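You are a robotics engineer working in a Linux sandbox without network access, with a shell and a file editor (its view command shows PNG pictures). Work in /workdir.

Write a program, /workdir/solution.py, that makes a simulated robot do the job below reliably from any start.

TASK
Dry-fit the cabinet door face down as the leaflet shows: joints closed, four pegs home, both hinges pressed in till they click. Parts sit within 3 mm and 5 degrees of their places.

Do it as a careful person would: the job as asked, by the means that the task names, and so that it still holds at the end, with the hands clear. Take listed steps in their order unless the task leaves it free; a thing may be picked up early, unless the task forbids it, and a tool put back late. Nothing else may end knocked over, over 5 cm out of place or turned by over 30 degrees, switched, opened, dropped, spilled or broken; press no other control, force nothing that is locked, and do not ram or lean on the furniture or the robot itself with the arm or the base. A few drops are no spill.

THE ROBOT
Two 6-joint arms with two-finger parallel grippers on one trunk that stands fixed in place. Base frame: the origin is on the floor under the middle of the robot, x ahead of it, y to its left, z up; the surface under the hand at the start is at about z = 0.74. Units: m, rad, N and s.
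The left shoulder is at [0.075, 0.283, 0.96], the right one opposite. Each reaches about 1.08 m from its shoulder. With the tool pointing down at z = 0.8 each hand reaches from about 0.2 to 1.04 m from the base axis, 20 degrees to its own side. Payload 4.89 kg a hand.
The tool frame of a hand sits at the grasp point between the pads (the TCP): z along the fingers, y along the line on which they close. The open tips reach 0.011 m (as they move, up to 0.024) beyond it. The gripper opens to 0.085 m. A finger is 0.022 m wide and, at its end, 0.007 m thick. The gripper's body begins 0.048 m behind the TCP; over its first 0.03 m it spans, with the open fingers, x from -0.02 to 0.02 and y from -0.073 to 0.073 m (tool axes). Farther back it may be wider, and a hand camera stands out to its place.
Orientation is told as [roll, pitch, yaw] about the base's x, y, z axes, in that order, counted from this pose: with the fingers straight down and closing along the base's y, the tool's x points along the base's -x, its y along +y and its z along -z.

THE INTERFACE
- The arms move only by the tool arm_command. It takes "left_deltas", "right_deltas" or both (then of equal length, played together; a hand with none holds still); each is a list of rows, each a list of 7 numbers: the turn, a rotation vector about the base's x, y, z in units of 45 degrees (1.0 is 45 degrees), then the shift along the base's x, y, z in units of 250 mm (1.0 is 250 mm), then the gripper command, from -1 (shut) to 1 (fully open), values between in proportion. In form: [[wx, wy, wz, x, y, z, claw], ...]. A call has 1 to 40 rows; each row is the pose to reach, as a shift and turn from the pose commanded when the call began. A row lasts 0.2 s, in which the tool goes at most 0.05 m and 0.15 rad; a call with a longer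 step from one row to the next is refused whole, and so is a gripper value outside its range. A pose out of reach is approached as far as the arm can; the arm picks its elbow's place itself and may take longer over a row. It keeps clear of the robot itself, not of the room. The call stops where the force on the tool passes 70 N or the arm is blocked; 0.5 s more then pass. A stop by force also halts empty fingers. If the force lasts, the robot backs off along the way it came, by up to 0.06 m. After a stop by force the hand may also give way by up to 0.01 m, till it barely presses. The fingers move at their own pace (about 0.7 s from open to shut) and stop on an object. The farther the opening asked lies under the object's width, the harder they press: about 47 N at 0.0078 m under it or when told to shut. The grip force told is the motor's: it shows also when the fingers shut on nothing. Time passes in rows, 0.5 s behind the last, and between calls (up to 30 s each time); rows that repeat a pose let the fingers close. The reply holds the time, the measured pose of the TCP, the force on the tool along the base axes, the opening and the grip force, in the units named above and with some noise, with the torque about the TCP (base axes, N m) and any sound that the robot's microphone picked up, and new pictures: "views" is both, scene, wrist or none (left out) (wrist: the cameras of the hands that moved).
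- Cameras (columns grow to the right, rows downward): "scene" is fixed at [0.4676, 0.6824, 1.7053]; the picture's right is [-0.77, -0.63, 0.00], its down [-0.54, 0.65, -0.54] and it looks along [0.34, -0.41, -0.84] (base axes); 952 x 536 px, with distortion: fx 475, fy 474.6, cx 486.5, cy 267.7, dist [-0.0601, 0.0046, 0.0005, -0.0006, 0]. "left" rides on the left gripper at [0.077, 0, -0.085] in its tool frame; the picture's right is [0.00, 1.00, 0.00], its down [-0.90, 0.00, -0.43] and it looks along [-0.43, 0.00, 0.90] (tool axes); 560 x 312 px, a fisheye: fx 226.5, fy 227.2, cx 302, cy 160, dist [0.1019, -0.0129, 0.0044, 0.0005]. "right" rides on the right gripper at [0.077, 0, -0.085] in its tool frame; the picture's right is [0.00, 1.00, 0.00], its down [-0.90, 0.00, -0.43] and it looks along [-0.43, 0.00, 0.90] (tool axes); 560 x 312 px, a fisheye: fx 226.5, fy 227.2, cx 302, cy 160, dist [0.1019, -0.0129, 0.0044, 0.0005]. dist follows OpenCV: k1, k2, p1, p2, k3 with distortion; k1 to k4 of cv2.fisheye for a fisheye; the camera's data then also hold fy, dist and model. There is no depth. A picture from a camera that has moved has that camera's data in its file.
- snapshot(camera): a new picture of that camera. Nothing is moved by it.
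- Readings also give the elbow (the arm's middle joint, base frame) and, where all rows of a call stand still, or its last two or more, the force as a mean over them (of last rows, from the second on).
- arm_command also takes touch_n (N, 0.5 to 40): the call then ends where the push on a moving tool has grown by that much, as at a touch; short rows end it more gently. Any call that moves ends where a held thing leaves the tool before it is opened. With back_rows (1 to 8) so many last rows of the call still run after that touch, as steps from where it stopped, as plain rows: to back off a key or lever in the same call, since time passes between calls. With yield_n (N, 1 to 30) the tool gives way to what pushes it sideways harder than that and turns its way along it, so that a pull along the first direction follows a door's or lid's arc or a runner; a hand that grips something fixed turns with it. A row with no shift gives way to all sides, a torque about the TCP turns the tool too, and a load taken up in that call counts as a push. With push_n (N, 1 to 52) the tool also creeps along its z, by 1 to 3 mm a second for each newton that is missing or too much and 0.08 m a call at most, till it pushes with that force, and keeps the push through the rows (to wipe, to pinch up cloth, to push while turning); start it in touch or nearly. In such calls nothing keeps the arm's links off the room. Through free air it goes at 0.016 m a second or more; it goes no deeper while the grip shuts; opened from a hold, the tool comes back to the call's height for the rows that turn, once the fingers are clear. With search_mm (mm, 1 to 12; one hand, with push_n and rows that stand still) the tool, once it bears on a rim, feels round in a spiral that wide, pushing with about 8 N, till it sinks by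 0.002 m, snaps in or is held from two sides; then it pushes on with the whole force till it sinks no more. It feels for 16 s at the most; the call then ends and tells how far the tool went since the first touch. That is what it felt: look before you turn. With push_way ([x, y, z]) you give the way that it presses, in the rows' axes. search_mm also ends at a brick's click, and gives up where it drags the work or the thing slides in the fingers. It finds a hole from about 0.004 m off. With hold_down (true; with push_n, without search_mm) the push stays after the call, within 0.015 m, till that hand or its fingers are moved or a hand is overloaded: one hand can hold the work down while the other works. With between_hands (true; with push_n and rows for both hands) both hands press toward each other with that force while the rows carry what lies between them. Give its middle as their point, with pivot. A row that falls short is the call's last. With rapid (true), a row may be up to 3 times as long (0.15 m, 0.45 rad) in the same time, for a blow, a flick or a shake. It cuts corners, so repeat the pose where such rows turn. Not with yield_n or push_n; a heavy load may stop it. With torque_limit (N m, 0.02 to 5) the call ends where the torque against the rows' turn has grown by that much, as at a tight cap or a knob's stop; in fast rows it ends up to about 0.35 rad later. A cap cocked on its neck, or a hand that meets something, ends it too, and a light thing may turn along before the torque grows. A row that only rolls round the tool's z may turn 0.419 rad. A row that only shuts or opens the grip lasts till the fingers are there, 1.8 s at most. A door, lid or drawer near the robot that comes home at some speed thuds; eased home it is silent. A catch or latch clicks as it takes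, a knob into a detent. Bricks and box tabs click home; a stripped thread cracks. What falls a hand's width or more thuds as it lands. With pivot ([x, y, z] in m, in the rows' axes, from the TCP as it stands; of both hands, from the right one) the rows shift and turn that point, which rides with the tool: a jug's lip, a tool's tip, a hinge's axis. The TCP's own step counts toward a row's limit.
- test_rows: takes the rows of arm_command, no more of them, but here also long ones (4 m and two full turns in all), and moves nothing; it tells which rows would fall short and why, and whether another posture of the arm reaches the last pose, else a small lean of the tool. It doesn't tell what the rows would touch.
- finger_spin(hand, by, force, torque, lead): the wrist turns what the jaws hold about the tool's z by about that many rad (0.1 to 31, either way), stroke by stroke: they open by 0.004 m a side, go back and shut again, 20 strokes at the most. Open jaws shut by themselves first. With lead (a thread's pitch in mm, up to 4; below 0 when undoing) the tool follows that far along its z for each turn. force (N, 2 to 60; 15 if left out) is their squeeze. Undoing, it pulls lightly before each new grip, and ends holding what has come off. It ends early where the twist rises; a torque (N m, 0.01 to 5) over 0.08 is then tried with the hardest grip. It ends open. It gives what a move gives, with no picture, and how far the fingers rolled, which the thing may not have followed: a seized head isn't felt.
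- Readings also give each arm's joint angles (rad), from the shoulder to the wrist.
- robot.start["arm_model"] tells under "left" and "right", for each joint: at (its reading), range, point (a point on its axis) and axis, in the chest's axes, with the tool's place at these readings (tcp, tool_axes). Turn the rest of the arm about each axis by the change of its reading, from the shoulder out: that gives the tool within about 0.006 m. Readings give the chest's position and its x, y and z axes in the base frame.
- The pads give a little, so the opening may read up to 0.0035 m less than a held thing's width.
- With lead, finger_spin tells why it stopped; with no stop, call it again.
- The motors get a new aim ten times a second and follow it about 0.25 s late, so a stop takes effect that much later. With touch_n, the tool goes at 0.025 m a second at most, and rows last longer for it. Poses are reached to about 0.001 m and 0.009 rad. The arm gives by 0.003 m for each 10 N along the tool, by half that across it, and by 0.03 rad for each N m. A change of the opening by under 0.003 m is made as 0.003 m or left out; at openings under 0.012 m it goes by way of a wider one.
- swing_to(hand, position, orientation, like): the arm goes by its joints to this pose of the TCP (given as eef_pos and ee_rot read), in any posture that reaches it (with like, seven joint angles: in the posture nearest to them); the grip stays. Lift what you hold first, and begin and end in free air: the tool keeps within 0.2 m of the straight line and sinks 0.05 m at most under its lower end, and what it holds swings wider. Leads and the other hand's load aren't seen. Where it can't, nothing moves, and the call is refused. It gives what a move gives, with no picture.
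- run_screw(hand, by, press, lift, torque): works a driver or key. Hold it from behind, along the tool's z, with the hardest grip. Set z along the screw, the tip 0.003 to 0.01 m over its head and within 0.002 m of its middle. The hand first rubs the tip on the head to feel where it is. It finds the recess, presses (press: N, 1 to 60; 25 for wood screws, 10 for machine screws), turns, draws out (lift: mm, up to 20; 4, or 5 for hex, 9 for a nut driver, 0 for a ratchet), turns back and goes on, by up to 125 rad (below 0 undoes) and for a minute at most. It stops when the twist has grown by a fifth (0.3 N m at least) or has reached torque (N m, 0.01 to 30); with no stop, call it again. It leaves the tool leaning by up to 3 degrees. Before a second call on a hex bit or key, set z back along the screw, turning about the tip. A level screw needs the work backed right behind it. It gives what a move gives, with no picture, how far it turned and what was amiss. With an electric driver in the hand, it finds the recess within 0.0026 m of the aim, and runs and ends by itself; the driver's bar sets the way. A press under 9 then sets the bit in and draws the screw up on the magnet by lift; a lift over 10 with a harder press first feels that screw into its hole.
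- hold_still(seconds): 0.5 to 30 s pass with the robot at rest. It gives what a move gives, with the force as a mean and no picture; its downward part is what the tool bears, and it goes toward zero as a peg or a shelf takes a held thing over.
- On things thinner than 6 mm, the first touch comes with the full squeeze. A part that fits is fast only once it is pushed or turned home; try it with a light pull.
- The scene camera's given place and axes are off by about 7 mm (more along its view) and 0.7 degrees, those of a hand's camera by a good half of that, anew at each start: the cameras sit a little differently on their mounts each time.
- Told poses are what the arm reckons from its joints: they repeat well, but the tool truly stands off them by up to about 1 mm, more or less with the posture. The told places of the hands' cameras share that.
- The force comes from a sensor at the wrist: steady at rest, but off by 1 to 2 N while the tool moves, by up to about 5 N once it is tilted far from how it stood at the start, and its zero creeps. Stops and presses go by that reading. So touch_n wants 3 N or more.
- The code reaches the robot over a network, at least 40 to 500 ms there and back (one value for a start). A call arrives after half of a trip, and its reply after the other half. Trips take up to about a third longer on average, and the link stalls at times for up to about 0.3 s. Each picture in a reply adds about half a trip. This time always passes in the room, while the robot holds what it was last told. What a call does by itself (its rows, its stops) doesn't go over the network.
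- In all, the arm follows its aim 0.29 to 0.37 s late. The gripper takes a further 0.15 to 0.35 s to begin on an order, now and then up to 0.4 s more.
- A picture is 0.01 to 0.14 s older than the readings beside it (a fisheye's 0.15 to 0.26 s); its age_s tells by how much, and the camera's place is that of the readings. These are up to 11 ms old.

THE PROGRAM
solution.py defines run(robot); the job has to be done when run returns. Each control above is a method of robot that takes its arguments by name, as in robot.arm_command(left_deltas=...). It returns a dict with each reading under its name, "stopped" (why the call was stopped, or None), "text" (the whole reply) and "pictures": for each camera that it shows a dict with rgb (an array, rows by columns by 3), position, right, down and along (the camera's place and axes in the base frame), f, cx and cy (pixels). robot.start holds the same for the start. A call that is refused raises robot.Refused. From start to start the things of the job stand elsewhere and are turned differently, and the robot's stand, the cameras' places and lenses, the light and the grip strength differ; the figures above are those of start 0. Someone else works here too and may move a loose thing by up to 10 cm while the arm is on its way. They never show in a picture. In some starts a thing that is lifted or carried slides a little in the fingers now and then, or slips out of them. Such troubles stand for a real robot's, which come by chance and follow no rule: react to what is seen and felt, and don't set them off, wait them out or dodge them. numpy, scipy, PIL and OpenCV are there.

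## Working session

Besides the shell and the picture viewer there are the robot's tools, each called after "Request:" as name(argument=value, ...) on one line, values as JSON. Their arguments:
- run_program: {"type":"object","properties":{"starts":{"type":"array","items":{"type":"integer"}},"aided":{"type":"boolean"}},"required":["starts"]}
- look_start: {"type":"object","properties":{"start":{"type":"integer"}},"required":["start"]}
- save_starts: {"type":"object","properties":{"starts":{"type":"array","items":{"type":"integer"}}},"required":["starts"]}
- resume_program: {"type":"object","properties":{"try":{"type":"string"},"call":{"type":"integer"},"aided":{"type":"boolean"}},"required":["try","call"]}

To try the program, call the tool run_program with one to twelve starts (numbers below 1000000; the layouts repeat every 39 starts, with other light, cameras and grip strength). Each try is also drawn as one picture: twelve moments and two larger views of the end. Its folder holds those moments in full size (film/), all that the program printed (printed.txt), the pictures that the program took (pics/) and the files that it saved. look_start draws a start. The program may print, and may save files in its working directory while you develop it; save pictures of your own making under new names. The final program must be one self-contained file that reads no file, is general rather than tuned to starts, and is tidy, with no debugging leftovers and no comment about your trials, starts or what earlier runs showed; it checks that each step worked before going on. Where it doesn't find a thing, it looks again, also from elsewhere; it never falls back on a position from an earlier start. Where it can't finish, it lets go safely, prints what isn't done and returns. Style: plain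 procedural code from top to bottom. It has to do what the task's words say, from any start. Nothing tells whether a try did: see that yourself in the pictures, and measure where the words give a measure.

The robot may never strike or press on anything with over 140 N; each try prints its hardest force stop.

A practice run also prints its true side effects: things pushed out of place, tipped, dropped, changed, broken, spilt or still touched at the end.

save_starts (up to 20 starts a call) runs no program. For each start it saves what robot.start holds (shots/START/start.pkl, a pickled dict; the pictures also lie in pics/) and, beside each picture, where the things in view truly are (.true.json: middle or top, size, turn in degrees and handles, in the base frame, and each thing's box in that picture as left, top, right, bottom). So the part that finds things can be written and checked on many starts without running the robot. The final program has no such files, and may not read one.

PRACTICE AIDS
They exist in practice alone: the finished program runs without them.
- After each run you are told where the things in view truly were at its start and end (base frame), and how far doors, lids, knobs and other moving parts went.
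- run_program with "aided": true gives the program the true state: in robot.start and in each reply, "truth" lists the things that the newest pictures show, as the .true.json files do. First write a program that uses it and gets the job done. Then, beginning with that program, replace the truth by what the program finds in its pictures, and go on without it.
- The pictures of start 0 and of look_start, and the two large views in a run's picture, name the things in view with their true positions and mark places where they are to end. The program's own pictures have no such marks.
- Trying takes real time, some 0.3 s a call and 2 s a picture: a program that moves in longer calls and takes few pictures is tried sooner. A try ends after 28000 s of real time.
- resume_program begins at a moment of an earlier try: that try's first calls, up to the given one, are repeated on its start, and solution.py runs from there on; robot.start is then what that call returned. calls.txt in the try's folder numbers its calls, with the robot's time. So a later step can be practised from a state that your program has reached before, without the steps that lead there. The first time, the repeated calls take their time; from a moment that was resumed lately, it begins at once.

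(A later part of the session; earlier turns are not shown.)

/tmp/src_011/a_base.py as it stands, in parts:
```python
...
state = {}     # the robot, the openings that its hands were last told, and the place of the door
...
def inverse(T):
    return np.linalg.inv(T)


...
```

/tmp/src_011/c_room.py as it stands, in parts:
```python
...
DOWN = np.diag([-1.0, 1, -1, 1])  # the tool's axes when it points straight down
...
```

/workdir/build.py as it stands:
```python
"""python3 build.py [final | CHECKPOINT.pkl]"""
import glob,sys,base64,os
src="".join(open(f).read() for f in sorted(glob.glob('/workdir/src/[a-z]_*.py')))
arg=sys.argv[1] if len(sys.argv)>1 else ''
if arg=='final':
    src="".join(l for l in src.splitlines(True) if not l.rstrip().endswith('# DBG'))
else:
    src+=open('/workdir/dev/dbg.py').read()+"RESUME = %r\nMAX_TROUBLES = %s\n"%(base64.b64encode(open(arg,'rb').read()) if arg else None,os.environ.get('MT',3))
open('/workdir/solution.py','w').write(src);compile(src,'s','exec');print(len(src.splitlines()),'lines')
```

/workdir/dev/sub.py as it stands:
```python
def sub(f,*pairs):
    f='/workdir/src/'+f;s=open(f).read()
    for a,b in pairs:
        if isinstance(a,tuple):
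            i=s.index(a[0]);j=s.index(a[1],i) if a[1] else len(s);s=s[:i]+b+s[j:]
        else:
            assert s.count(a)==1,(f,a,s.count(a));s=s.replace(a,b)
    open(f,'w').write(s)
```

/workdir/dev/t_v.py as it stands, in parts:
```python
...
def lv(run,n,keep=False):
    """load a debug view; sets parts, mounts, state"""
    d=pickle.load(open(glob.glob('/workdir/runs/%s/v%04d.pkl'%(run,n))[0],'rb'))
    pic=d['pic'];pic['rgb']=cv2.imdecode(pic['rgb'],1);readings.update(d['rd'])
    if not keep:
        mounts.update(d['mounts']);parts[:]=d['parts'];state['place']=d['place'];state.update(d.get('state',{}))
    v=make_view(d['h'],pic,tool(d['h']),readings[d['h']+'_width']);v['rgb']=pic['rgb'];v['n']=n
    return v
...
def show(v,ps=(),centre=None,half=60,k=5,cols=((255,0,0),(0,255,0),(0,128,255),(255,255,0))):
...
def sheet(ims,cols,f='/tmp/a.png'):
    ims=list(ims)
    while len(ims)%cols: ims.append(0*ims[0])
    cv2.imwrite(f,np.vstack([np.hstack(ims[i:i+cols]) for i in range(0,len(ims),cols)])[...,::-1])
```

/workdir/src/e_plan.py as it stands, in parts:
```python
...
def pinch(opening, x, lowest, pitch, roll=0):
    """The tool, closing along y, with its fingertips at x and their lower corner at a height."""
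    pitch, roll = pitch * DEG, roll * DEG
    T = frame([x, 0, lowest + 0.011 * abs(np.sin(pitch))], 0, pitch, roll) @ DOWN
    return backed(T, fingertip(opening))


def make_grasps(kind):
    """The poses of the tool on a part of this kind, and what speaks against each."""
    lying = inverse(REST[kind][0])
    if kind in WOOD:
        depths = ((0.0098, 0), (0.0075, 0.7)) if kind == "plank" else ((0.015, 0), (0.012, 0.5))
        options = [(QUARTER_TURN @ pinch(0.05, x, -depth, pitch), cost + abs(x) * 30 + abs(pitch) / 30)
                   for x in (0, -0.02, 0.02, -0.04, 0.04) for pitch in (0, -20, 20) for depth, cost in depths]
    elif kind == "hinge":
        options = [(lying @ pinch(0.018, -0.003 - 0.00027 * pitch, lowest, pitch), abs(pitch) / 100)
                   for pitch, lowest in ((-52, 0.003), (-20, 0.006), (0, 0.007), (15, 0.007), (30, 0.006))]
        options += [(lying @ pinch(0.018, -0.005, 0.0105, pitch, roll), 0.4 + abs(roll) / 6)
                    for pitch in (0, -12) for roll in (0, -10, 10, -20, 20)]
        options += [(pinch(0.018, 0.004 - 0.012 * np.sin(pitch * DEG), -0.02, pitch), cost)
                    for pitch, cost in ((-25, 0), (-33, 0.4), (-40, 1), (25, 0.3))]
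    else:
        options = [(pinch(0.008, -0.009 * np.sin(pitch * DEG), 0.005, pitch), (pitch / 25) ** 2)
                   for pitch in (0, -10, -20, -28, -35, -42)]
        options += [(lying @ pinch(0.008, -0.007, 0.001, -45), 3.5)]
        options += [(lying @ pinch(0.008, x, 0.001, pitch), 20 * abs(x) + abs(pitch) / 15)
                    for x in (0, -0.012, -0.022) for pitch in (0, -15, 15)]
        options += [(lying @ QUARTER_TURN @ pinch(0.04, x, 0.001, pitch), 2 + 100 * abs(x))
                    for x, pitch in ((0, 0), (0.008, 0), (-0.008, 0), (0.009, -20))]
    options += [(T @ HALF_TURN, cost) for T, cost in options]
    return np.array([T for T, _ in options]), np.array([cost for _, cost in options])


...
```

```bash
cd /workdir; python3 - <<'EOF'
exec(open('dev/sub.py').read())
sub('e_plan.py',('''        options += [(lying @ pinch(0.018, -0.005, 0.0105, pitch, roll), 0.4 + abs(roll) / 6)
                    for pitch in (0, -12) for roll in (0, -10, 10, -20, 20)]
''','''        options += [(lying @ pinch(0.018, -0.005, lowest, pitch, roll), cost + abs(roll) / 6)
                    for pitch, lowest, cost in ((0, 0.0105, 0.4), (-12, 0.0105, 0.4), (0, 0.0125, 1.5))
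                    for roll in (0, -10, 10, -20, 20)]
'''))
EOF
(OMP_NUM_THREADS=1 OPENBLAS_NUM_THREADS=1 python3 dev/mock.py $(seq 0 19) > /tmp/m1.txt 2>&1 &) ; OMP_NUM_THREADS=1 OPENBLAS_NUM_THREADS=1 timeout 570 python3 dev/mock.py $(seq 20 38) > /tmp/m2.txt 2>&1; cat /tmp/m1.txt /tmp/m2.txt | cut -c1-220
```

```text
0 takes 16 maxcost 5.4 calls 322 rows 2283 pics 96 cpu 32
1 takes 17 maxcost 5.3 calls 334 rows 2440 pics 98 cpu 37
2 takes 16 maxcost 5.7 calls 327 rows 2372 pics 96 cpu 33
3 takes 16 maxcost 5.3 calls 323 rows 2356 pics 95 cpu 34
4 takes 19 maxcost 5.5 calls 359 rows 2516 pics 105 cpu 41
5 takes 16 maxcost 5.5 calls 328 rows 2334 pics 96 cpu 33
6 takes 17 maxcost 6.0 calls 338 rows 2446 pics 98 cpu 34
    take hinge [0.963 0.422 0.756] yaw -98.3 lean 107.0 left cost 12.7 tool [0.96  0.429 0.778] [  9.  -3. -98.] -> [0.627 0.436 0.782] [ 20.   0. -60.] False
7 takes 17 maxcost 12.7 calls 338 rows 2452 pics 98 cpu 33
8 takes 18 maxcost 5.4 calls 346 rows 2535 pics 102 cpu 34
9 takes 16 maxcost 3.6 calls 323 rows 2366 pics 93 cpu 30
10 takes 15 maxcost 3.7 calls 316 rows 2280 pics 92 cpu 29
11 takes 17 maxcost 5.6 calls 337 rows 2481 pics 98 cpu 37
12 takes 17 maxcost 3.6 calls 332 rows 2347 pics 98 cpu 36
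13 takes 20 maxcost 5.9 calls 379 rows 2791 pics 110 cpu 40
14 takes 17 maxcost 5.8 calls 337 rows 2359 pics 98 cpu 32
15 takes 18 maxcost 5.4 calls 347 rows 2480 pics 99 cpu 36
    take hinge [0.964 0.58  0.756] yaw -103.5 lean 108.0 left cost 15.5 tool [0.962 0.587 0.78 ] [   9.   -4. -103.] -> [0.645 0.43  0.784] [ 20.   0. -30.] False
20 takes 17 maxcost 15.5 calls 332 rows 2420 pics 97 cpu 36
21 takes 17 maxcost 5.7 calls 332 rows 2414 pics 98 cpu 37
22 takes 16 maxcost 5.0 calls 324 rows 2384 pics 94 cpu 33
23 takes 16 maxcost 5.3 calls 326 rows 2388 pics 93 cpu 31
    take hinge [0.943 0.608 0.757] yaw -91.2 lean 112.0 left cost 12.8 tool [0.939 0.616 0.779] [ 10.  -8. -90.] -> [0.645 0.43  0.782] [ 20.   0. -30.] False
24 takes 16 maxcost 12.8 calls 325 rows 2340 pics 95 cpu 35
    take hinge [0.934 0.395 0.761] yaw 92.7 lean 104.0 left cost 9.9 tool [0.934 0.39  0.784] [ 1. -0. 93.] -> [0.614 0.556 0.775] [-10.   0.  30.] False
25 takes 18 maxcost 9.9 calls 351 rows 2593 pics 100 cpu 38
    take hinge [0.931 0.445 0.761] yaw 96.7 lean 104.0 left cost 9.8 tool [0.932 0.44  0.784] [ 1. -0. 97.] -> [0.614 0.556 0.775] [-10.   0.  30.] False
26 takes 18 maxcost 9.8 calls 357 rows 2660 pics 103 cpu 36
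27 takes 17 maxcost 5.6 calls 332 rows 2363 pics 98 cpu 33
    take hinge [0.96  0.443 0.757] yaw 121.2 lean 112.0 left cost 7.5 tool [0.964 0.443 0.777] [ 11.  21. 125.] -> [0.654 0.418 0.782] [  0.  30. -30.] False
    take hinge [0.942 0.566 0.757] yaw -103.2 lean 112.0 left cost 12.9 tool [0.939 0.575 0.779] [  10.   -8. -102.] -> [0.627 0.436 0.782] [ 20.   0. -60.] False
28 takes 17 maxcost 12.9 calls 335 rows 2435 pics 96 cpu 32
29 takes 15 maxcost 3.9 calls 309 rows 2195 pics 91 cpu 27
    take hinge [0.933 0.66  0.757] yaw -91.2 lean 112.0 left cost 12.9 tool [0.929 0.668 0.779] [ 10.  -8. -90.] -> [0.648 0.544 0.782] [20.  0.  0.] False
30 takes 17 maxcost 12.9 calls 333 rows 2387 pics 96 cpu 34
31 takes 17 maxcost 5.5 calls 337 rows 2435 pics 99 cpu 37
32 takes 16 maxcost 5.6 calls 322 rows 2334 pics 94 cpu 33
33 takes 18 maxcost 5.6 calls 350 rows 2585 pics 100 cpu 37
    take hinge [0.945 0.418 0.761] yaw -85.7 lean 104.0 left cost 10.2 tool [0.945 0.428 0.786] [ -1. -12. -83.] -> [0.643 0.448 0.785] [ 10. -12.   0.] False
34 takes 17 maxcost 10.2 calls 333 rows 2399 pics 96 cpu 34
35 takes 16 maxcost 3.7 calls 328 rows 2396 pics 95 cpu 33
```

```bash
cd /workdir; sleep 100; tail -4 /tmp/m1.txt | cut -c1-200; pgrep -f mock.py; MT=6 python3 build.py; df -h /workdir | tail -1; du -sh runs
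```

```text
15 takes 18 maxcost 5.4 calls 347 rows 2480 pics 99 cpu 36
16 takes 15 maxcost 3.7 calls 310 rows 2222 pics 92 cpu 31
17 takes 17 maxcost 5.5 calls 338 rows 2408 pics 98 cpu 34
18 takes 17 maxcost 5.3 calls 333 rows 2426 pics 98 cpu 34
4782
1645 lines
/dev/vda        252G  3.5G   78G   5% /
1.8G	runs
```

Request:
run_program(starts=[85,98,92,93])

```text
start 85: the program ran to its end; ended at 1565 s after 727 calls; force stops 0; side effects: none; picture: runs/012_start85/film.png
truly, at the start (base frame, m): plain stile middle [0.77, -0.282, 0.758], turned -178.0 degrees; grooved rail middle [0.69, -0.046, 0.758], turned 60.0 degrees; grooved rail middle [0.735, -0.17, 0.758], turned 90.0 degrees; beadboard plank middle [0.728, 0.251, 0.755], turned 35.0 degrees; beadboard plank middle [0.735, 0.43, 0.755], turned 0.0 degrees; beadboard plank middle [0.735, 0.515, 0.755], turned 0.0 degrees; walnut peg middle [0.9, -0.07, 0.769], turned -90.0 degrees; walnut peg middle [0.9, -0.11, 0.769], turned -90.0 degrees; walnut peg middle [0.9, -0.15, 0.769], turned -90.0 degrees; walnut peg middle [0.9, -0.19, 0.769], turned -90.0 degrees; cup hinge middle [0.963, 0.422, 0.756], turned 175.0 degrees; cup hinge middle [0.907, 0.515, 0.761], turned 38.0 degrees; door parts board middle [0.775, 0.13, 0.751], turned -90.0 degrees; hinge stile middle [0.9, 0.13, 0.758], turned -90.0 degrees
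truly, at the end (base frame, m): plain stile middle [0.698, 0.128, 0.758], turned 90.0 degrees; grooved rail middle [0.799, 0.004, 0.758], turned 90.0 degrees; grooved rail middle [0.799, 0.254, 0.758], turned -90.0 degrees; beadboard plank middle [0.75, 0.128, 0.761], turned 90.0 degrees; beadboard plank middle [0.85, 0.13, 0.761], turned 90.0 degrees; beadboard plank middle [0.8, 0.129, 0.761], turned -90.0 degrees; walnut peg middle [0.887, 0.255, 0.772], turned -75.0 degrees; walnut peg middle [0.887, 0.005, 0.772], turned -59.0 degrees; walnut peg middle [0.711, 0.253, 0.772], turned -45.0 degrees; walnut peg middle [0.711, 0.003, 0.772], turned -75.0 degrees; cup hinge middle [0.903, 0.2, 0.795], turned -90.0 degrees; cup hinge middle [0.903, 0.06, 0.795], turned -90.0 degrees
Setback: the left hand does not hold the plank
Setback: the left hand was stopped on its way
Setback: the left hand was stopped on its way

start 98: the program ran to its end; ended at 1095 s after 609 calls; force stops 0; side effects: none; picture: runs/012_start98/film.png
truly, at the start (base frame, m): plain stile middle [0.775, -0.205, 0.758], turned 0.0 degrees; grooved rail middle [0.743, 0.006, 0.758], turned 129.0 degrees; grooved rail middle [0.735, -0.12, 0.758], turned 90.0 degrees; beadboard plank middle [0.636, 0.325, 0.755], turned -71.0 degrees; beadboard plank middle [0.735, 0.48, 0.755], turned 0.0 degrees; beadboard plank middle [0.705, 0.63, 0.754], turned 142.0 degrees; walnut peg middle [0.9, -0.02, 0.769], turned -90.0 degrees; walnut peg middle [0.9, -0.06, 0.769], turned -90.0 degrees; walnut peg middle [0.9, -0.1, 0.769], turned -90.0 degrees; walnut peg middle [0.9, -0.14, 0.769], turned -90.0 degrees; cup hinge middle [0.795, 0.391, 0.761], turned -155.0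 degrees; cup hinge middle [0.964, 0.58, 0.756], turned 170.0 degrees; door parts board middle [0.775, 0.18, 0.751], turned -90.0 degrees
truly, at the end (base frame, m): plain stile middle [0.698, 0.18, 0.758], turned 90.0 degrees; grooved rail middle [0.799, 0.055, 0.758], turned 90.0 degrees; grooved rail middle [0.799, 0.305, 0.758], turned -90.0 degrees; beadboard plank middle [0.75, 0.18, 0.761], turned -90.0 degrees; beadboard plank middle [0.85, 0.18, 0.761], turned 90.0 degrees; beadboard plank middle [0.8, 0.18, 0.761], turned 90.0 degrees; walnut peg middle [0.887, 0.055, 0.772], turned -105.0 degrees; walnut peg middle [0.887, 0.305, 0.772], turned -75.0 degrees; walnut peg middle [0.711, 0.305, 0.772], turned -45.0 degrees; walnut peg middle [0.711, 0.055, 0.772], turned -75.0 degrees; cup hinge middle [0.903, 0.11, 0.795], turned -90.0 degrees; cup hinge middle [0.903, 0.25, 0.795], turned -90.0 degrees
Setback: a finger met something beside the rail

start 92: the program ran to its end; ended at 1206 s after 565 calls; force stops 0; side effects: none; picture: runs/012_start92/film.png
truly, at the start (base frame, m): plain stile middle [0.887, -0.244, 0.758], turned -178.0 degrees; grooved rail middle [0.726, 0.039, 0.758], turned -98.0 degrees; grooved rail middle [0.735, -0.12, 0.758], turned 90.0 degrees; beadboard plank middle [0.743, 0.346, 0.755], turned 162.0 degrees; beadboard plank middle [0.735, 0.48, 0.755], turned 0.0 degrees; beadboard plank middle [0.719, 0.566, 0.755], turned -3.0 degrees; walnut peg middle [0.9, -0.02, 0.769], turned -90.0 degrees; walnut peg middle [0.9, -0.06, 0.769], turned -90.0 degrees; walnut peg middle [0.9, -0.1, 0.769], turned -90.0 degrees; walnut peg middle [0.9, -0.14, 0.769], turned -90.0 degrees; cup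 hinge middle [0.947, 0.49, 0.756], turned -125.0 degrees; cup hinge middle [0.905, 0.64, 0.756], turned 106.0 degrees; door parts board middle [0.775, 0.18, 0.751], turned -90.0 degrees; hinge stile middle [0.9, 0.18, 0.758], turned -90.0 degrees
truly, at the end (base frame, m): plain stile middle [0.697, 0.179, 0.758], turned 90.0 degrees; grooved rail middle [0.799, 0.055, 0.758], turned 90.0 degrees; grooved rail middle [0.798, 0.305, 0.758], turned -90.0 degrees; beadboard plank middle [0.749, 0.18, 0.761], turned 90.0 degrees; beadboard plank middle [0.85, 0.18, 0.761], turned 90.0 degrees; beadboard plank middle [0.799, 0.181, 0.761], turned -90.0 degrees; walnut peg middle [0.887, 0.056, 0.772], turned -105.0 degrees; walnut peg middle [0.887, 0.305, 0.772], turned -106.0 degrees; walnut peg middle [0.71, 0.304, 0.772], turned -3.0 degrees; walnut peg middle [0.71, 0.054, 0.772], turned -75.0 degrees; cup hinge middle [0.903, 0.25, 0.795], turned -90.0 degrees; cup hinge middle [0.903, 0.11, 0.795], turned -90.0 degrees

start 93: the program ran to its end; ended at 1622 s after 705 calls; force stops 0; side effects: none; picture: runs/012_start93/film.png
truly, at the start (base frame, m): plain stile middle [0.866, -0.213, 0.758], turned -179.0 degrees; grooved rail middle [0.689, -0.04, 0.758], turned 89.0 degrees; grooved rail middle [0.735, -0.12, 0.758], turned 90.0 degrees; beadboard plank middle [0.651, 0.317, 0.755], turned 64.0 degrees; beadboard plank middle [0.785, 0.359, 0.755], turned -91.0 degrees; beadboard plank middle [0.759, 0.597, 0.755], turned 178.0 degrees; walnut peg middle [0.9, -0.02, 0.769], turned -90.0 degrees; walnut peg middle [0.9, -0.06, 0.769], turned -90.0 degrees; walnut peg middle [0.9, -0.1, 0.769], turned -90.0 degrees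; walnut peg middle [0.9, -0.14, 0.769], turned -90.0 degrees; cup hinge middle [0.89, 0.461, 0.761], turned 115.0 degrees; cup hinge middle [0.909, 0.612, 0.757], turned -157.0 degrees; door parts board middle [0.775, 0.18, 0.751], turned -90.0 degrees
truly, at the end (base frame, m): plain stile middle [0.697, 0.18, 0.758], turned 90.0 degrees; grooved rail middle [0.798, 0.055, 0.758], turned 90.0 degrees; grooved rail middle [0.799, 0.305, 0.758], turned -90.0 degrees; beadboard plank middle [0.749, 0.18, 0.761], turned 90.0 degrees; beadboard plank middle [0.849, 0.18, 0.761], turned -90.0 degrees; beadboard plank middle [0.799, 0.18, 0.761], turned 90.0 degrees; walnut peg middle [0.887, 0.056, 0.772], turned -105.0 degrees; walnut peg middle [0.887, 0.306, 0.772], turned -74.0 degrees; walnut peg middle [0.71, 0.055, 0.772], turned 164.0 degrees; walnut peg middle [0.711, 0.304, 0.772], turned -60.0 degrees; cup hinge middle [0.903, 0.111, 0.795], turned -90.0 degrees; cup hinge middle [0.903, 0.251, 0.795], turned -90.0 degrees
Setback: the left hand does not hold the rail
Setback: the left hand does not hold the plank
Setback: the right hand was stopped on its way
Setback: the left hand was stopped on its way
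```

```bash
cd /workdir; for r in 85 98 93; do echo == $r; cat runs/012_start$r/printed.txt | head; grep -n -B7 -A3 TROUBLE runs/012_start$r/trace.txt | cut -c1-260; done
```

```text
== 85
Setback: the left hand does not hold the plank
Setback: the left hand was stopped on its way
Setback: the left hand was stopped on its way
336-## [275 628s] line up [ 0.1  0.1 -0.2] [-0.  0.  7.]
337-276 629.2 l n=1  e=[0. 0. 0.] p=[0.6953, 0.1293, 0.7851] r=[0.002, -0.002, 1.576] F=[-0.1, -0.1, 3.8] w=0.0000 stopped in row 1 (left hand): the held thing left the tool; the commanded pose is now the measured one 
338-## [276 629s] STOPPED stopped in row 1 (left hand): the held thing left the tool; the commanded pose is now the measured one
339-## [276 629s] line up [-0.8  0.  -5.5] [ 0. -0. -0.]
340-277 630.5 l n=1  e=[ 0.5 -0.   3.7] p=[0.6952, 0.1293, 0.785] r=[-0.002, -0.002, 1.576] F=[-0.6, 2.7, 11.4] w=0.0000  
341-## [277 630s] line up [-0.8  0.  -5.5] [ 0.  0. -0.]
342-278 631.6 l n=1  e=[ 1.  -0.1  7.5] p=[0.6952, 0.1293, 0.785] r=[-0.003, -0.002, 1.576] F=[-1.1, 1.7, 19.1] w=0.0000  
343:## [278 632s] TROUBLE the left hand does not hold the plank
344-279 632.9 l n=1  e=[0.  0.  0.1] p=[0.6952, 0.1293, 0.7851] r=[-0.002, -0.002, 1.576] F=[1.5, 2.1, 5.0] w=0.0000  
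345-280 635.1 l n=2  e=[-0.1 -0.1  0.4] p=[0.6951, 0.1292, 0.7854] r=[0.002, -0.002, 1.576] F=[-0.3, 0.5, 0.8] w=0.0108  
346-281 636.6 l n=3  e=[-0.2  0.2 -2.2] p=[0.6948, 0.1294, 0.8528] r=[0.002, -0.002, 1.576] F=[-0.4, 0.6, -0.4] w=0.0108  
--
635-## [521 1143s] confirm hinge 0.9 hinge [0.907  0.5155 0.761 ] yaw 128.5 lean 104.0 moved [-1.2 -0.2 -0. ] 0.26deg
636-522 1145.0 l n=3  e=[-0.1 -0.6  0. ] p=[0.9088, 0.5125, 0.8084] r=[0.0, 0.005, 2.239] F=[0.0, 0.7, 0.1] w=0.0316  
637-523 1147.4 l n=7 {'touch_n': 7} e=[-0.1 -0.8 -0.2] p=[0.9088, 0.5123, 0.7802] r=[0.0, 0.005, 2.239] F=[0.0, 0.7, -0.9] w=0.0316  
638-524 1149.4 l n=2  e=[-0.2 -0.9 -0.2] p=[0.9087, 0.5122, 0.7802] r=[0.0, 0.005, 2.239] F=[-0.3, 0.3, -0.7] w=0.0181  
639-525 1151.0 l n=3  e=[-0.2 -0.7 -0.6] p=[0.9087, 0.5124, 0.8098] r=[0.0, 0.007, 2.239] F=[0.1, 0.5, -1.9] w=0.0181  
640-526 1155.6 l n=21  e=[0. 0. 0.] p=[0.6497, 0.5193, 0.8099] r=[-0.002, 0.002, 0.005] F=[0.4, 0.3, -0.5] w=0.0000 stopped in row 19 (left hand): the held thing left the tool; the commanded pose is now the measured one 
641-## [526 1156s] STOPPED stopped in row 19 (left hand): the held thing left the tool; the commanded pose is now the measured one
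642:## [526 1156s] TROUBLE the left hand was stopped on its way
643-527 1157.4 l n=2  e=[-0.2  0.2  0. ] p=[0.6495, 0.5195, 0.8099] r=[-0.002, 0.003, 0.007] F=[0.3, 0.4, -0.5] w=0.0108  
644-528 1159.0 l n=3  e=[-0.1  0.1  0.3] p=[0.6497, 0.5195, 0.8802] r=[0.0, 0.003, 0.007] F=[-0.8, 0.5, -1.3] w=0.0108  
645-529 1161.6 l n=8  e=[-0.6  0.1  0.1] p=[0.6594, 0.6201, 1.0201] r=[-0.002, -0.003, -0.347] F=[-0.4, 0.0, -0.5] w=0.0853  
--
733-## [621 1352s] confirm hinge 0.92 hinge [0.6525 0.3835 0.761 ] yaw -60.8 lean 104.0 moved [-0.2 -0.7 -0. ] -0.84deg
734-622 1354.2 l n=3  e=[ 0.3 -0.5 -0.5] p=[0.638, 0.4094, 0.7924] r=[0.005, 0.904, 2.08] F=[-1.0, -1.1, -1.2] w=0.0321  
735-623 1356.6 l n=7 {'touch_n': 7} e=[ 0.6 -0.  -0.1] p=[0.6491, 0.3906, 0.7756] r=[0.003, 0.906, 2.079] F=[-1.0, -1.3, -1.1] w=0.0321  
736-624 1358.4 l n=2  e=[ 0.6  0.1 -0.1] p=[0.6491, 0.3907, 0.7756] r=[0.003, 0.906, 2.081] F=[-0.8, -0.9, -0.9] w=0.0181  
737-625 1360.0 l n=3  e=[ 0.4 -0.1  0.1] p=[0.6489, 0.3905, 0.8058] r=[0.003, 0.906, 2.081] F=[-0.9, -1.9, -1.9] w=0.0181  
738-626 1361.6 l n=18  e=[0. 0. 0.] p=[0.6442, 0.4121, 0.8275] r=[-0.328, 0.818, 1.726] F=[-0.2, -1.6, -1.0] w=0.0000 stopped in row 3 (left hand): the held thing left the tool; the commanded pose is now the measured one 
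739-## [626 1362s] STOPPED stopped in row 3 (left hand): the held thing left the tool; the commanded pose is now the measured one
740:## [626 1362s] TROUBLE the left hand was stopped on its way
741-627 1363.4 l n=2  e=[-0.3  0.   0.1] p=[0.6439, 0.4121, 0.8276] r=[-0.328, 0.817, 1.728] F=[-0.5, -1.8, -0.9] w=0.0108  
742-628 1365.0 l n=3  e=[-0.4 -0.1  0.5] p=[0.614, 0.4563, 0.8733] r=[-0.33, 0.818, 1.726] F=[-0.8, -1.2, -0.9] w=0.0108  
743-629 1370.2 l n=21  e=[-0.1 -0.3  0.2] p=[0.6599, 0.6597, 1.0202] r=[0.002, 0.002, 0.0] F=[-0.3, 0.1, -1.2] w=0.0853  
== 98
Setback: a finger met something beside the rail
51-49 113.7 l n=19  e=[-0.7  0.2  0.6] p=[0.6953, 0.1195, 0.8719] r=[-0.002, -0.002, 0.299] F=[-0.2, 0.4, 0.0] w=0.0632  
52-50 115.4 l n=5  e=[-0.3 -0.  -0.4] p=[0.6638, 0.1034, 0.8637] r=[-0.002, -0.002, 0.677] F=[0.2, -0.2, 0.2] w=0.0632  
53-52 117.3 l n=5  e=[-0.6  0.1 -0.1] p=[0.7417, 0.0061, 0.864] r=[-0.002, -0.002, 0.677] F=[-0.4, 0.0, -0.1] w=0.0632  
54-## [53 117s] confirm rail 0.97 rail [0.7437 0.0066 0.768 ] yaw -51.2 lean 0.0 moved [ 1.4  0.6 -0. ] -0.01deg
55-## [53 117s] groove 0.449457491892108
56-54 118.8 l n=3  e=[-0.6 -0.1  0.1] p=[0.7431, 0.0065, 0.8022] r=[-0.002, -0.002, 0.677] F=[-0.3, -0.2, 0.5] w=0.0632  
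57-55 120.8 l n=7 {'touch_n': 7} e=[0. 0. 0.] p=[0.7434, 0.0061, 0.7851] r=[0.002, -0.002, 0.677] F=[-0.4, 0.0, 2.0] w=0.0636 stopped in row 7 (left hand): the force on the tool changed by as much as was asked; the commanded pose now lies on the row's line 
58:## [55 121s] TROUBLE a finger met something beside the rail
59-56 122.3 l n=2  e=[0.  0.  0.1] p=[0.7434, 0.0061, 0.7852] r=[0.002, -0.002, 0.677] F=[0.1, -0.3, 0.0] w=0.0744  
60-57 123.6 l n=3  e=[ 0.1  0.4 -0.3] p=[0.7435, 0.0063, 0.8548] r=[0.0, -0.002, 0.677] F=[-0.1, 0.0, -0.6] w=0.0744  
61-58 128.5 l n=21  e=[-0.4  0.7 -0.2] p=[0.6596, 0.7007, 1.0198] r=[-0.005, 0.002, 0.354] F=[-0.4, -0.3, -0.5] w=0.0852  
== 93
Setback: the left hand does not hold the rail
Setback: the left hand does not hold the plank
Setback: the right hand was stopped on its way
Setback: the left hand was stopped on its way
53-## [52 141s] confirm rail 0.98 rail [ 0.6889 -0.0399  0.768 ] yaw -91.3 lean 0.0 moved [-0.7  0.1  0. ] 0.03deg
54-## [52 141s] groove 0.464493411041652
55-53 143.7 l n=3  e=[-0.4 -0.1 -0.3] p=[0.6885, -0.04, 0.8018] r=[0.0, 0.002, -0.023] F=[-0.2, 0.9, 0.4] w=0.0631  
56-54 146.2 l n=7 {'touch_n': 7} e=[-0.1 -0.2 -0.4] p=[0.6888, -0.0401, 0.7737] r=[-0.002, 0.0, -0.023] F=[0.2, -0.2, 0.5] w=0.0631  
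57-55 148.8 l n=2  e=[-0.1 -0.2 -0.3] p=[0.6888, -0.0401, 0.7738] r=[-0.002, 0.0, -0.023] F=[-0.1, 0.4, 0.2] w=0.0502  
58-56 150.4 l n=3  e=[0. 0. 0.] p=[0.6888, -0.0398, 0.8043] r=[-0.002, -0.002, -0.022] F=[0.6, 0.1, 0.3] w=0.0376 stopped in row 3 (left hand): the held thing left the tool; the commanded pose is now the measured one 
59-## [56 150s] STOPPED stopped in row 3 (left hand): the held thing left the tool; the commanded pose is now the measured one
60:## [56 150s] TROUBLE the left hand does not hold the rail
61-57 151.9 l n=2  e=[0.  0.1 0.4] p=[0.6888, -0.0397, 0.8247] r=[-0.002, -0.002, -0.022] F=[0.1, 0.7, 0.0] w=0.0000  
62-58 154.1 l n=4  e=[0.1 0.1 0.3] p=[0.6889, -0.0398, 0.7991] r=[-0.002, -0.002, -0.022] F=[-0.2, 0.0, 0.7] w=0.0000  
63-59 155.9 l n=38 {'touch_n': 5} e=[0. 0. 0.] p=[0.689, -0.0397, 0.7922] r=[-0.002, 0.0, -0.022] F=[0.1, 0.5, 1.2] w=0.0000 stopped in row 5 (left hand): the force on the tool changed by as much as was asked; the commanded pose now lies on the row's line 
--
153-134 347.2 l n=5  e=[-0.4 -0.3 -0.4] p=[0.7845, 0.3592, 0.8619] r=[0.002, 0.0, 1.548] F=[0.2, 0.1, 0.1] w=0.0642  
154-## [135 347s] confirm plank 0.88 plank [0.7848 0.359  0.761 ] yaw -1.2 lean 0.0 moved [-0.1 -0.5  0. ] -0.02deg
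155-136 350.1 l n=3  e=[-0.2  0.5  0. ] p=[0.7846, 0.3595, 0.8003] r=[0.004, 0.0, 1.548] F=[0.0, 0.0, 0.4] w=0.0642  
156-137 352.6 l n=7 {'touch_n': 7} e=[-0.2  0.4  0. ] p=[0.7846, 0.3594, 0.7723] r=[0.004, 0.0, 1.548] F=[0.2, 0.3, 0.0] w=0.0642  
157-138 354.7 l n=2  e=[-0.2  0.4  0.1] p=[0.7846, 0.3594, 0.7724] r=[0.004, 0.0, 1.548] F=[-0.1, 0.5, 1.0] w=0.0502  
158-139 356.7 l n=3  e=[0. 0. 0.] p=[0.7846, 0.3586, 0.8023] r=[0.004, 0.0, 1.548] F=[0.1, 0.0, 0.1] w=0.0391 stopped in row 3 (left hand): the held thing left the tool; the commanded pose is now the measured one 
159-## [139 357s] STOPPED stopped in row 3 (left hand): the held thing left the tool; the commanded pose is now the measured one
160:## [139 357s] TROUBLE the left hand does not hold the plank
161-140 358.2 l n=2  e=[ 0.1 -0.1  0.6] p=[0.7847, 0.3585, 0.8229] r=[0.004, 0.0, 1.548] F=[0.1, 0.6, -0.2] w=0.0000  
162-141 360.3 l n=4  e=[0.1 0.2 0.1] p=[0.7849, 0.3596, 0.7975] r=[0.004, 0.0, 1.548] F=[0.0, 0.1, 0.2] w=0.0000  
163-142 362.3 l n=38 {'touch_n': 5} e=[0. 0. 0.] p=[0.7848, 0.3595, 0.7856] r=[0.004, 0.0, 1.548] F=[0.3, 0.2, 1.3] w=0.0000 stopped in row 5 (left hand): the force on the tool changed by as much as was asked; the commanded pose now lies on the row's line 
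--
532-## [446 1073s] confirm peg 0.93 peg [ 0.9004 -0.1005  0.769 ] yaw -0.3 lean 0.0 moved [ 0.2 -0.6 -0. ] -0.09deg
533-447 1075.2 r n=3  e=[-0.1  0.5  0.3] p=[0.8854, -0.1, 0.8274] r=[0.0, -0.344, -0.009] F=[-0.1, 0.5, 0.4] w=0.0213  
534-448 1077.8 r n=7 {'touch_n': 7} e=[-0.3  0.5 -0.7] p=[0.8948, -0.1, 0.8001] r=[0.0, -0.344, -0.009] F=[-0.4, 1.1, 0.9] w=0.0213  
535-449 1079.9 r n=2  e=[-0.2  0.3 -0.5] p=[0.8949, -0.1002, 0.8003] r=[0.0, -0.344, -0.009] F=[-0.4, 1.1, 0.8] w=0.0080  
536-450 1081.6 r n=3  e=[-0.2  0.4 -0.6] p=[0.8949, -0.1001, 0.8302] r=[0.0, -0.344, -0.009] F=[0.0, 1.0, 0.0] w=0.0080  
537-451 1083.8 r n=13  e=[0. 0. 0.] p=[0.8334, 0.0321, 0.838] r=[-0.002, -0.323, 0.246] F=[-0.2, 0.6, 0.5] w=0.0000 stopped in row 5 (right hand): the held thing left the tool; the commanded pose is now the measured one 
538-## [451 1084s] STOPPED stopped in row 5 (right hand): the held thing left the tool; the commanded pose is now the measured one
539:## [451 1084s] TROUBLE the right hand was stopped on its way
540-452 1085.5 r n=2  e=[ 0.1 -0.1  0. ] p=[0.8335, 0.032, 0.838] r=[0.0, -0.323, 0.246] F=[0.0, 0.6, 0.2] w=0.0106  
541-453 1087.2 r n=3  e=[-0.5 -0.3 -0.4] p=[0.8113, 0.0265, 0.904] r=[0.0, -0.323, 0.246] F=[0.4, 0.6, 0.2] w=0.0106  
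542-454 1092.1 r n=19  e=[-0.2  0.   0. ] p=[0.5198, -0.55, 1.06] r=[-0.002, 0.0, 0.0] F=[-0.1, 1.2, 0.3] w=0.0106  
--
721-## [613 1427s] confirm hinge 0.91 hinge [0.9093 0.6113 0.7579] yaw -67.5 lean 111.7 moved [ 0.6 -0.6 -0.6] -0.22deg
722-614 1429.8 l n=3  e=[-0.7  0.6 -0.2] p=[0.9058, 0.6208, 0.8042] r=[-0.021, -0.131, -1.176] F=[0.8, 0.8, 0.2] w=0.0319  
723-615 1432.5 l n=8 {'touch_n': 7} e=[-0.9  0.   0. ] p=[0.9066, 0.6166, 0.7767] r=[-0.021, -0.131, -1.176] F=[-0.1, 0.8, 0.0] w=0.0319  
724-616 1434.7 l n=2  e=[-1.   0.2  0.2] p=[0.9065, 0.6168, 0.7769] r=[-0.019, -0.131, -1.176] F=[0.1, 0.8, 0.1] w=0.0179  
725-617 1436.4 l n=3  e=[-1.   0.1  0.1] p=[0.9065, 0.6167, 0.8068] r=[-0.021, -0.131, -1.176] F=[0.4, 0.3, -1.4] w=0.0179  
726-618 1438.7 l n=13  e=[0. 0. 0.] p=[0.7628, 0.5066, 0.8072] r=[-0.044, -0.042, -0.523] F=[0.4, 0.6, 0.1] w=0.0000 stopped in row 6 (left hand): the held thing left the tool; the commanded pose is now the measured one 
727-## [618 1439s] STOPPED stopped in row 6 (left hand): the held thing left the tool; the commanded pose is now the measured one
728:## [618 1439s] TROUBLE the left hand was stopped on its way
729-619 1440.6 l n=2  e=[ 0.3  0.2 -0.1] p=[0.7631, 0.5068, 0.8071] r=[-0.047, -0.042, -0.525] F=[0.9, 0.9, 0.0] w=0.0106  
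730-620 1442.3 l n=3  e=[-0.2 -0.4 -0.3] p=[0.7616, 0.5103, 0.8768] r=[-0.045, -0.041, -0.525] F=[0.5, 0.8, 0.0] w=0.0106  
731-621 1445.8 l n=12  e=[ 0.3  0.3 -0.6] p=[0.6603, 0.7003, 1.0194] r=[-0.002, 0.001, 0.344] F=[0.9, 0.3, 0.0] w=0.0851  
```

```bash
cd /workdir; grep -A12 -m1 TROUBLE runs/012_start98/trace.txt | head -1; grep "found rail\|confirm rail" runs/012_start98/trace.txt | head -8;  sed -n 322,338p runs/012_start85/trace.txt | cut -c1-200; for r in 85 98 92 93; do echo == $r; grep "entered\|in hand\|peg at\|hinge at\|door off\|awkward" runs/012_start$r/trace.txt | cut -c1-130; done
```

```text
## [55 121s] TROUBLE a finger met something beside the rail
## [48 79s] found rail [ 0.7342 -0.1202  0.768 ] yaw -90.0 lean 0.0
## [48 79s] found rail [0.7423 0.006  0.768 ] yaw -51.2 lean 0.0
## [53 117s] confirm rail 0.97 rail [0.7437 0.0066 0.768 ] yaw -51.2 lean 0.0 moved [ 1.4  0.6 -0. ] -0.01deg
## [82 157s] found rail [ 0.7342 -0.1204  0.768 ] yaw -89.9 lean 0.0
## [82 157s] found rail [0.7592 0.0872 0.7674] yaw -52.7 lean 4.1
## [87 197s] confirm rail 0.96 rail [0.7602 0.0874 0.768 ] yaw -52.7 lean 0.0 moved [1.  0.2 0.6] 0.07deg
## [99 216s] confirm rail 0.98 rail [0.7562 0.0565 0.768 ] yaw -89.8 lean 0.0 moved [-0.5  0.9  0. ] 0.10deg
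## [149 310s] confirm rail 0.94 rail [ 0.7358 -0.1191  0.768 ] yaw -89.9 lean 0.0 moved [ 1.6  1.2 -0. ] 0.03deg
264 605.2 l n=2  e=[ 0.1 -0.1  0.2] p=[0.7054, 0.2539, 0.7764] r=[0.004, -0.002, 0.0] F=[0.7, 0.5, 0.2] w=0.0407  
265 606.8 l n=3  e=[-0.2 -0.4  1.1] p=[0.7051, 0.2536, 0.8473] r=[0.004, -0.002, 0.0] F=[0.1, 0.8, -0.6] w=0.0407  
266 609.6 l n=8  e=[-0.2  0.1  0.4] p=[0.7109, 0.0591, 0.8634] r=[0.004, 0.0, 0.0] F=[0.5, 0.3, 0.0] w=0.0848  
268 612.6 l n=6  e=[0.  0.5 0.6] p=[0.7109, 0.1995, 0.8636] r=[0.002, 0.0, 0.002] F=[0.7, 0.5, -0.8] w=0.0848  
## [269 613s] remeasure rail 0.98 100 moved [ 0.3 -0.7 -0. ] 0.37deg
## [269 613s] remeasure rail 0.99 101 moved [-0.1 -0.4  0. ] 0.22deg
## [269 613s] confirm plank 0.93 plank [0.6606 0.129  0.761 ] yaw -0.0 lean 0.0 moved [-0. -0.  0.] 0.06deg
## [269 613s] rail ends apart 249.5 [array([-190.4, -124.7,    0. ]), array([-190.6,  124.8,   -0. ])]
270 617.6 l n=16  e=[0.  0.3 0.9] p=[0.6606, 0.1293, 0.8432] r=[0.0, -0.004, 1.567] F=[0.1, 0.9, -0.4] w=0.0629  
271 619.0 l n=2  e=[-0.2  0.5  0.4] p=[0.6604, 0.1295, 0.8007] r=[0.0, -0.004, 1.567] F=[0.2, 0.6, 0.5] w=0.0629  
272 621.4 l n=7 {'touch_n': 7} e=[0.  0.2 0.5] p=[0.6606, 0.1292, 0.7728] r=[0.0, -0.004, 1.567] F=[0.8, 0.3, 0.2] w=0.0629  
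273 623.8 l n=2  e=[-0.1  0.2  0.7] p=[0.6605, 0.1292, 0.773] r=[0.0, -0.004, 1.567] F=[0.1, 0.5, 0.3] w=0.0500  
274 625.2 l n=2  e=[-0.2  0.6  0.4] p=[0.6604, 0.1296, 0.78] r=[0.0, -0.004, 1.567] F=[-0.3, 0.5, -0.7] w=0.0500  
275 628.0 l n=9 {'touch_n': 7} e=[-0.1 -0.1  0.2] p=[0.6943, 0.1293, 0.7798] r=[0.0, -0.004, 1.567] F=[0.3, 0.7, -0.4] w=0.0500  
## [275 628s] line up [ 0.1  0.1 -0.2] [-0.  0.  7.]
276 629.2 l n=1  e=[0. 0. 0.] p=[0.6953, 0.1293, 0.7851] r=[0.002, -0.002, 1.576] F=[-0.1, -0.1, 3.8] w=0.0000 stopped in row 1 (left hand): the held thing left the tool; the commanded pose is now the
## [276 629s] STOPPED stopped in row 1 (left hand): the held thing left the tool; the commanded pose is now the measured one
== 85
## [396 908s] door off [[0.5, 0.6, 0.9, 1.1], [-0.5, -0.5, -1.1, -1.1]]
## [413 944s] in hand peg 0.89 8 [-0.7 -0.4  0.1]
## [416 951s] entered peg 0 0 6.0 F [0.9 0.8 0.4]
## [421 959s] peg at [0.4 0.7 0. ] -0.09deg True
## [442 999s] in hand peg 0.92 11 [-0.8  0.2  0.3]
## [444 1005s] entered peg 0 0 6.5 F [-0.6  0.2  0. ]
## [449 1012s] peg at [-0.  -0.2 -0.3] -0.00deg True
## [471 1055s] in hand peg 0.91 10 [-0.8  0.1  0.1]
## [476 1064s] entered peg 0 0 5.5 F [0.8 0.8 0.9]
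## [481 1072s] peg at [ 0.4  0.2 -0.4] 0.02deg True
## [501 1105s] in hand peg 0.89 8 [-0.9 -0.   0.2]
## [506 1114s] entered peg 0 0 6.5 F [0.7 0.4 1.2]
## [510 1120s] peg at [ 0.3 -0.1 -0.1] 0.00deg True
## [559 1218s] door off [[1.1, 1.6, 1.4, 1.1], [-0.6, -0.6, -1.5, -1.5]]
## [590 1288s] in hand hinge 0.6 39 [-0.   0.1 -0. ]
## [592 1294s] entered hinge 0 0 5.8 F [-0.5 -0.2 -1.7]
## [597 1302s] hinge at [-0.2  0.2  0. ] -0.15deg True
## [659 1426s] door off [[1.4, 1.5, 1.2, 1.0], [-0.2, -0.2, -1.6, -1.6]]
## [694 1507s] in hand hinge 0.45 39 [-0. -0. -0.]
## [696 1513s] entered hinge 0 0 2.4 F [-0.5 -0.3  0. ]
## [700 1518s] in hand hinge 0.62 39 [-0.  -0.1 -0. ]
## [702 1523s] entered hinge 0 0 2.4 F [-0.9 -0.9  0.2]
## [710 1537s] entered hinge 1 0 4.7 F [-1.  -0.7 -1.3]
## [716 1546s] hinge at [-0.5  0.1 -1.1] -0.22deg True
## [726 1560s] door off [[0.7, 0.4, 0.2, 0.6], [0.1, 0.1, -1.2, -1.2]]
== 98
## [375 731s] door off [[0.6, 0.6, 1.1, 1.1], [-0.2, -0.2, 0.6, 0.6]]
## [391 752s] in hand peg 0.92 12 [-0.8 -0.6  0.3]
## [394 758s] entered peg 0 0 5.5 F [ 0.3 -0.2 -0.1]
## [399 764s] peg at [ 0.6 -0.  -0.1] 0.17deg True
## [419 792s] in hand peg 0.92 12 [-0.8 -0.1  0.3]
## [424 799s] entered peg 0 0 1.1 F [ 1.  -0.6 -0.2]
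## [430 806s] peg at [0.2 0.3 0.1] -0.07deg True
## [451 841s] in hand peg 0.92 12 [-1.2 -0.4  0.4]
## [456 848s] entered peg 0 0 5.5 F [ 1.1  1.5 -1.2]
## [461 854s] peg at [ 0.2  0.6 -0.3] -0.23deg True
## [481 880s] in hand peg 0.91 10 [-0.9  0.   0.2]
## [486 888s] entered peg 0 0 6.3 F [ 0.2  1.8 -1.1]
## [490 893s] peg at [0.1 1.  0. ] -0.11deg True
## [528 964s] in hand hinge 0.44 39 [0.  0.3 0. ]
## [533 972s] entered hinge 0 0 3.9 F [ 1.2  0.4 -0.1]
## [537 977s] hinge at [ 0.  -0.4 -0.2] -0.03deg True
## [549 997s] awkward travel left [0.9648 0.5859 0.8079] [0.6459 0.4335 0.8096] 1.06
## [589 1068s] in hand hinge 0.61 39 [-0. -0.  0.]
## [594 1075s] entered hinge 0 0 6.2 F [ 1.   0.1 -0.7]
## [598 1080s] hinge at [-0.  -0.6  0.3] 0.02deg True
## [608 1091s] door off [[0.3, 1.0, 0.8, 0.5], [-0.0, -0.0, 0.7, 0.7]]
== 92
## [296 683s] door off [[0.6, 1.1, 1.2, 1.2], [-0.1, -0.1, 0.7, 0.7]]
## [312 711s] in hand peg 0.92 12 [-0.9 -0.5  0.3]
## [317 720s] entered peg 0 0 5.9 F [ 0.3 -0.4  0. ]
## [322 728s] peg at [ 0.1 -0.  -0.2] 0.13deg True
## [342 764s] in hand peg 0.92 12 [-1.7 -0.   0.6]
## [346 773s] entered peg 0 0 6.0 F [ 0.4  0.1 -0.5]
## [351 780s] peg at [ 0.7 -0.4 -0.7] 0.03deg True
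## [372 822s] in hand peg 0.92 11 [-2.2 -0.2  0.8]
## [375 830s] entered peg 0 0 1.7 F [1.  1.2 0.7]
## [381 839s] peg at [ 0.1  0.7 -0.6] 0.03deg True
## [401 872s] in hand peg 0.89 8 [-1.2  0.1  0.2]
## [406 882s] entered peg 0 0 5.8 F [-0.1  0.2 -0.2]
## [411 890s] peg at [ 0.3 -0.1 -0.1] -0.19deg True
## [474 1026s] in hand hinge 0.52 40 [-0. -0.  0.]
## [479 1036s] entered hinge 0 0 6.3 F [ 0.4  0.1 -2. ]
## [482 1041s] hinge at [-0.1  0.1  0.2] -0.23deg True
## [544 1169s] in hand hinge 0.52 40 [0.  0.3 0. ]
## [548 1177s] entered hinge 0 0 6.2 F [-0.2  0.3 -1.9]
## [554 1187s] hinge at [-0.4 -0.2 -0.6] 0.07deg True
## [564 1201s] door off [[1.2, 0.9, -0.3, 0.5], [0.8, 0.8, -0.3, -0.3]]
== 93
## [378 944s] door off [[0.6, 1.1, 0.8, 0.8], [0.6, 0.6, 0.4, 0.4]]
## [394 972s] in hand peg 0.92 12 [-1.   0.1  0.4]
## [396 978s] entered peg 0 0 6.2 F [-0.5 -0.1  0.5]
## [401 987s] peg at [ 0.1 -0.2 -0.4] 0.03deg True
## [421 1024s] in hand peg 0.92 12 [-1.2 -0.3  0.4]
## [426 1034s] entered peg 0 0 5.6 F [-0.5 -0.3  0.2]
## [431 1042s] peg at [-0.1 -0.3 -0.1] 0.39deg True
## [485 1162s] door off [[1.6, 1.5, 1.3, 1.4], [1.0, 1.0, 0.6, 0.6]]
## [501 1193s] in hand peg 0.92 12 [-1.  -0.4  0.4]
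## [506 1203s] entered peg 0 0 1.2 F [-0.2  1.7  1.1]
## [512 1213s] peg at [ 0.1 -0.1 -0.2] 0.02deg True
## [534 1262s] in hand peg 0.82 10 [-0.   0.9  0. ]
## [539 1272s] entered peg 0 0 1.5 F [-1.2 -0.9  0. ]
## [544 1281s] peg at [ 0.2  0.  -0.2] 0.32deg True
## [595 1394s] in hand hinge 0.6 39 [ 0.  -0.1 -0. ]
## [600 1404s] entered hinge 0 0 2.6 F [0.4 0.1 0.5]
## [605 1413s] hinge at [-1.2 -0.2 -0.1] 0.01deg True
## [651 1505s] door off [[0.7, 1.1, 0.7, -0.0], [1.0, 1.0, 0.3, 0.3]]
## [683 1582s] in hand hinge 0.52 40 [-0.   0.6  0. ]
## [688 1591s] entered hinge 0 0 -1.5 F [-1.1 -0.4  0. ]
## [694 1601s] hinge at [-0.8  0.   2.8] -0.15deg True
## [704 1616s] door off [[0.4, 1.0, -0.4, -0.9], [1.4, 1.4, 0.6, 0.6]]
```

```bash
cd /workdir; cat dev/t_hand.py; python3 - <<'EOF'
exec(open('dev/t_v.py').read())
ims=[]
for run,n in (('012_start85',590),('012_start85',694),('012_start98',528),('012_start98',589),('012_start93',683),('012_start92',474)):
    v=lv(run,n);p=state['held'];seen=dict(p,pose=v['tool']@inverse(p['grasp']))
    print(run,n,(inverse(p['grasp'])[:3,3]*1000).round(1),Rotation.from_matrix((v['tool']@DOWN)[:3,:3]).as_euler('xyz',degrees=True).round())
    ims.append(show(v,[seen],seen['pose'][:3,3],half=70,k=4))
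sheet(ims,3)
EOF
```

```text
exec(open('/workdir/dev/t_v.py').read())
import re
ims=[]
for run in sorted(glob.glob('/workdir/runs/011*')):
    run=os.path.basename(run);ns=nums(run);t=open('/workdir/runs/%s/trace.txt'%run).read()
    for m in re.finditer(r'## \[(\d+) \d+s\] entered (peg|hinge) (\S+)',t):
        n=int(m[1]);two=[k for k in ns if k<n][-2:]
        s=re.search(r'## \[%d \d+s\] searched (\[.*?\])'%(n+1),t);out=[]
        for k in two:
            v=lv(run,k);h=state['held'];p=dict(h,pose=v['tool']@inverse(h['grasp']),placed=False);T=p['pose']
            fit([p],[v],(5,3,2,1.5),give=1e-5)
            out.append("%s %.2f/%d"%((v['tool'][:3,:3].T@(p['pose']-T)[:3,3]*1000).round(1),*agreement(p,[v])))
        print(run[-2:],n,m[2],'in',m[3],*out,'world',((p['pose']-T)[:2,3]*1000).round(1),'search',s and s[1],'%.0f'%(np.arccos(-v['tool'][2,2])/DEG))
        ims.append(show(v,[p],apply(p['pose'],[0,0,-.012]),30,4))
sheet(ims[:24],6)
012_start85 590 [1.6 0.  6.4] [ -0. -25.  -0.]
012_start85 694 [1.7 0.  7.1] [  0. -25.   0.]
012_start98 528 [1.6 0.  6.8] [  0. -25.  -0.]
012_start98 589 [1.6 0.  7. ] [  0. -25.   0.]
012_start93 683 [1.7 0.  6.2] [ -0. -25.  -0.]
012_start92 474 [1.7 0.  7.5] [ -0. -25.  -0.]
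```

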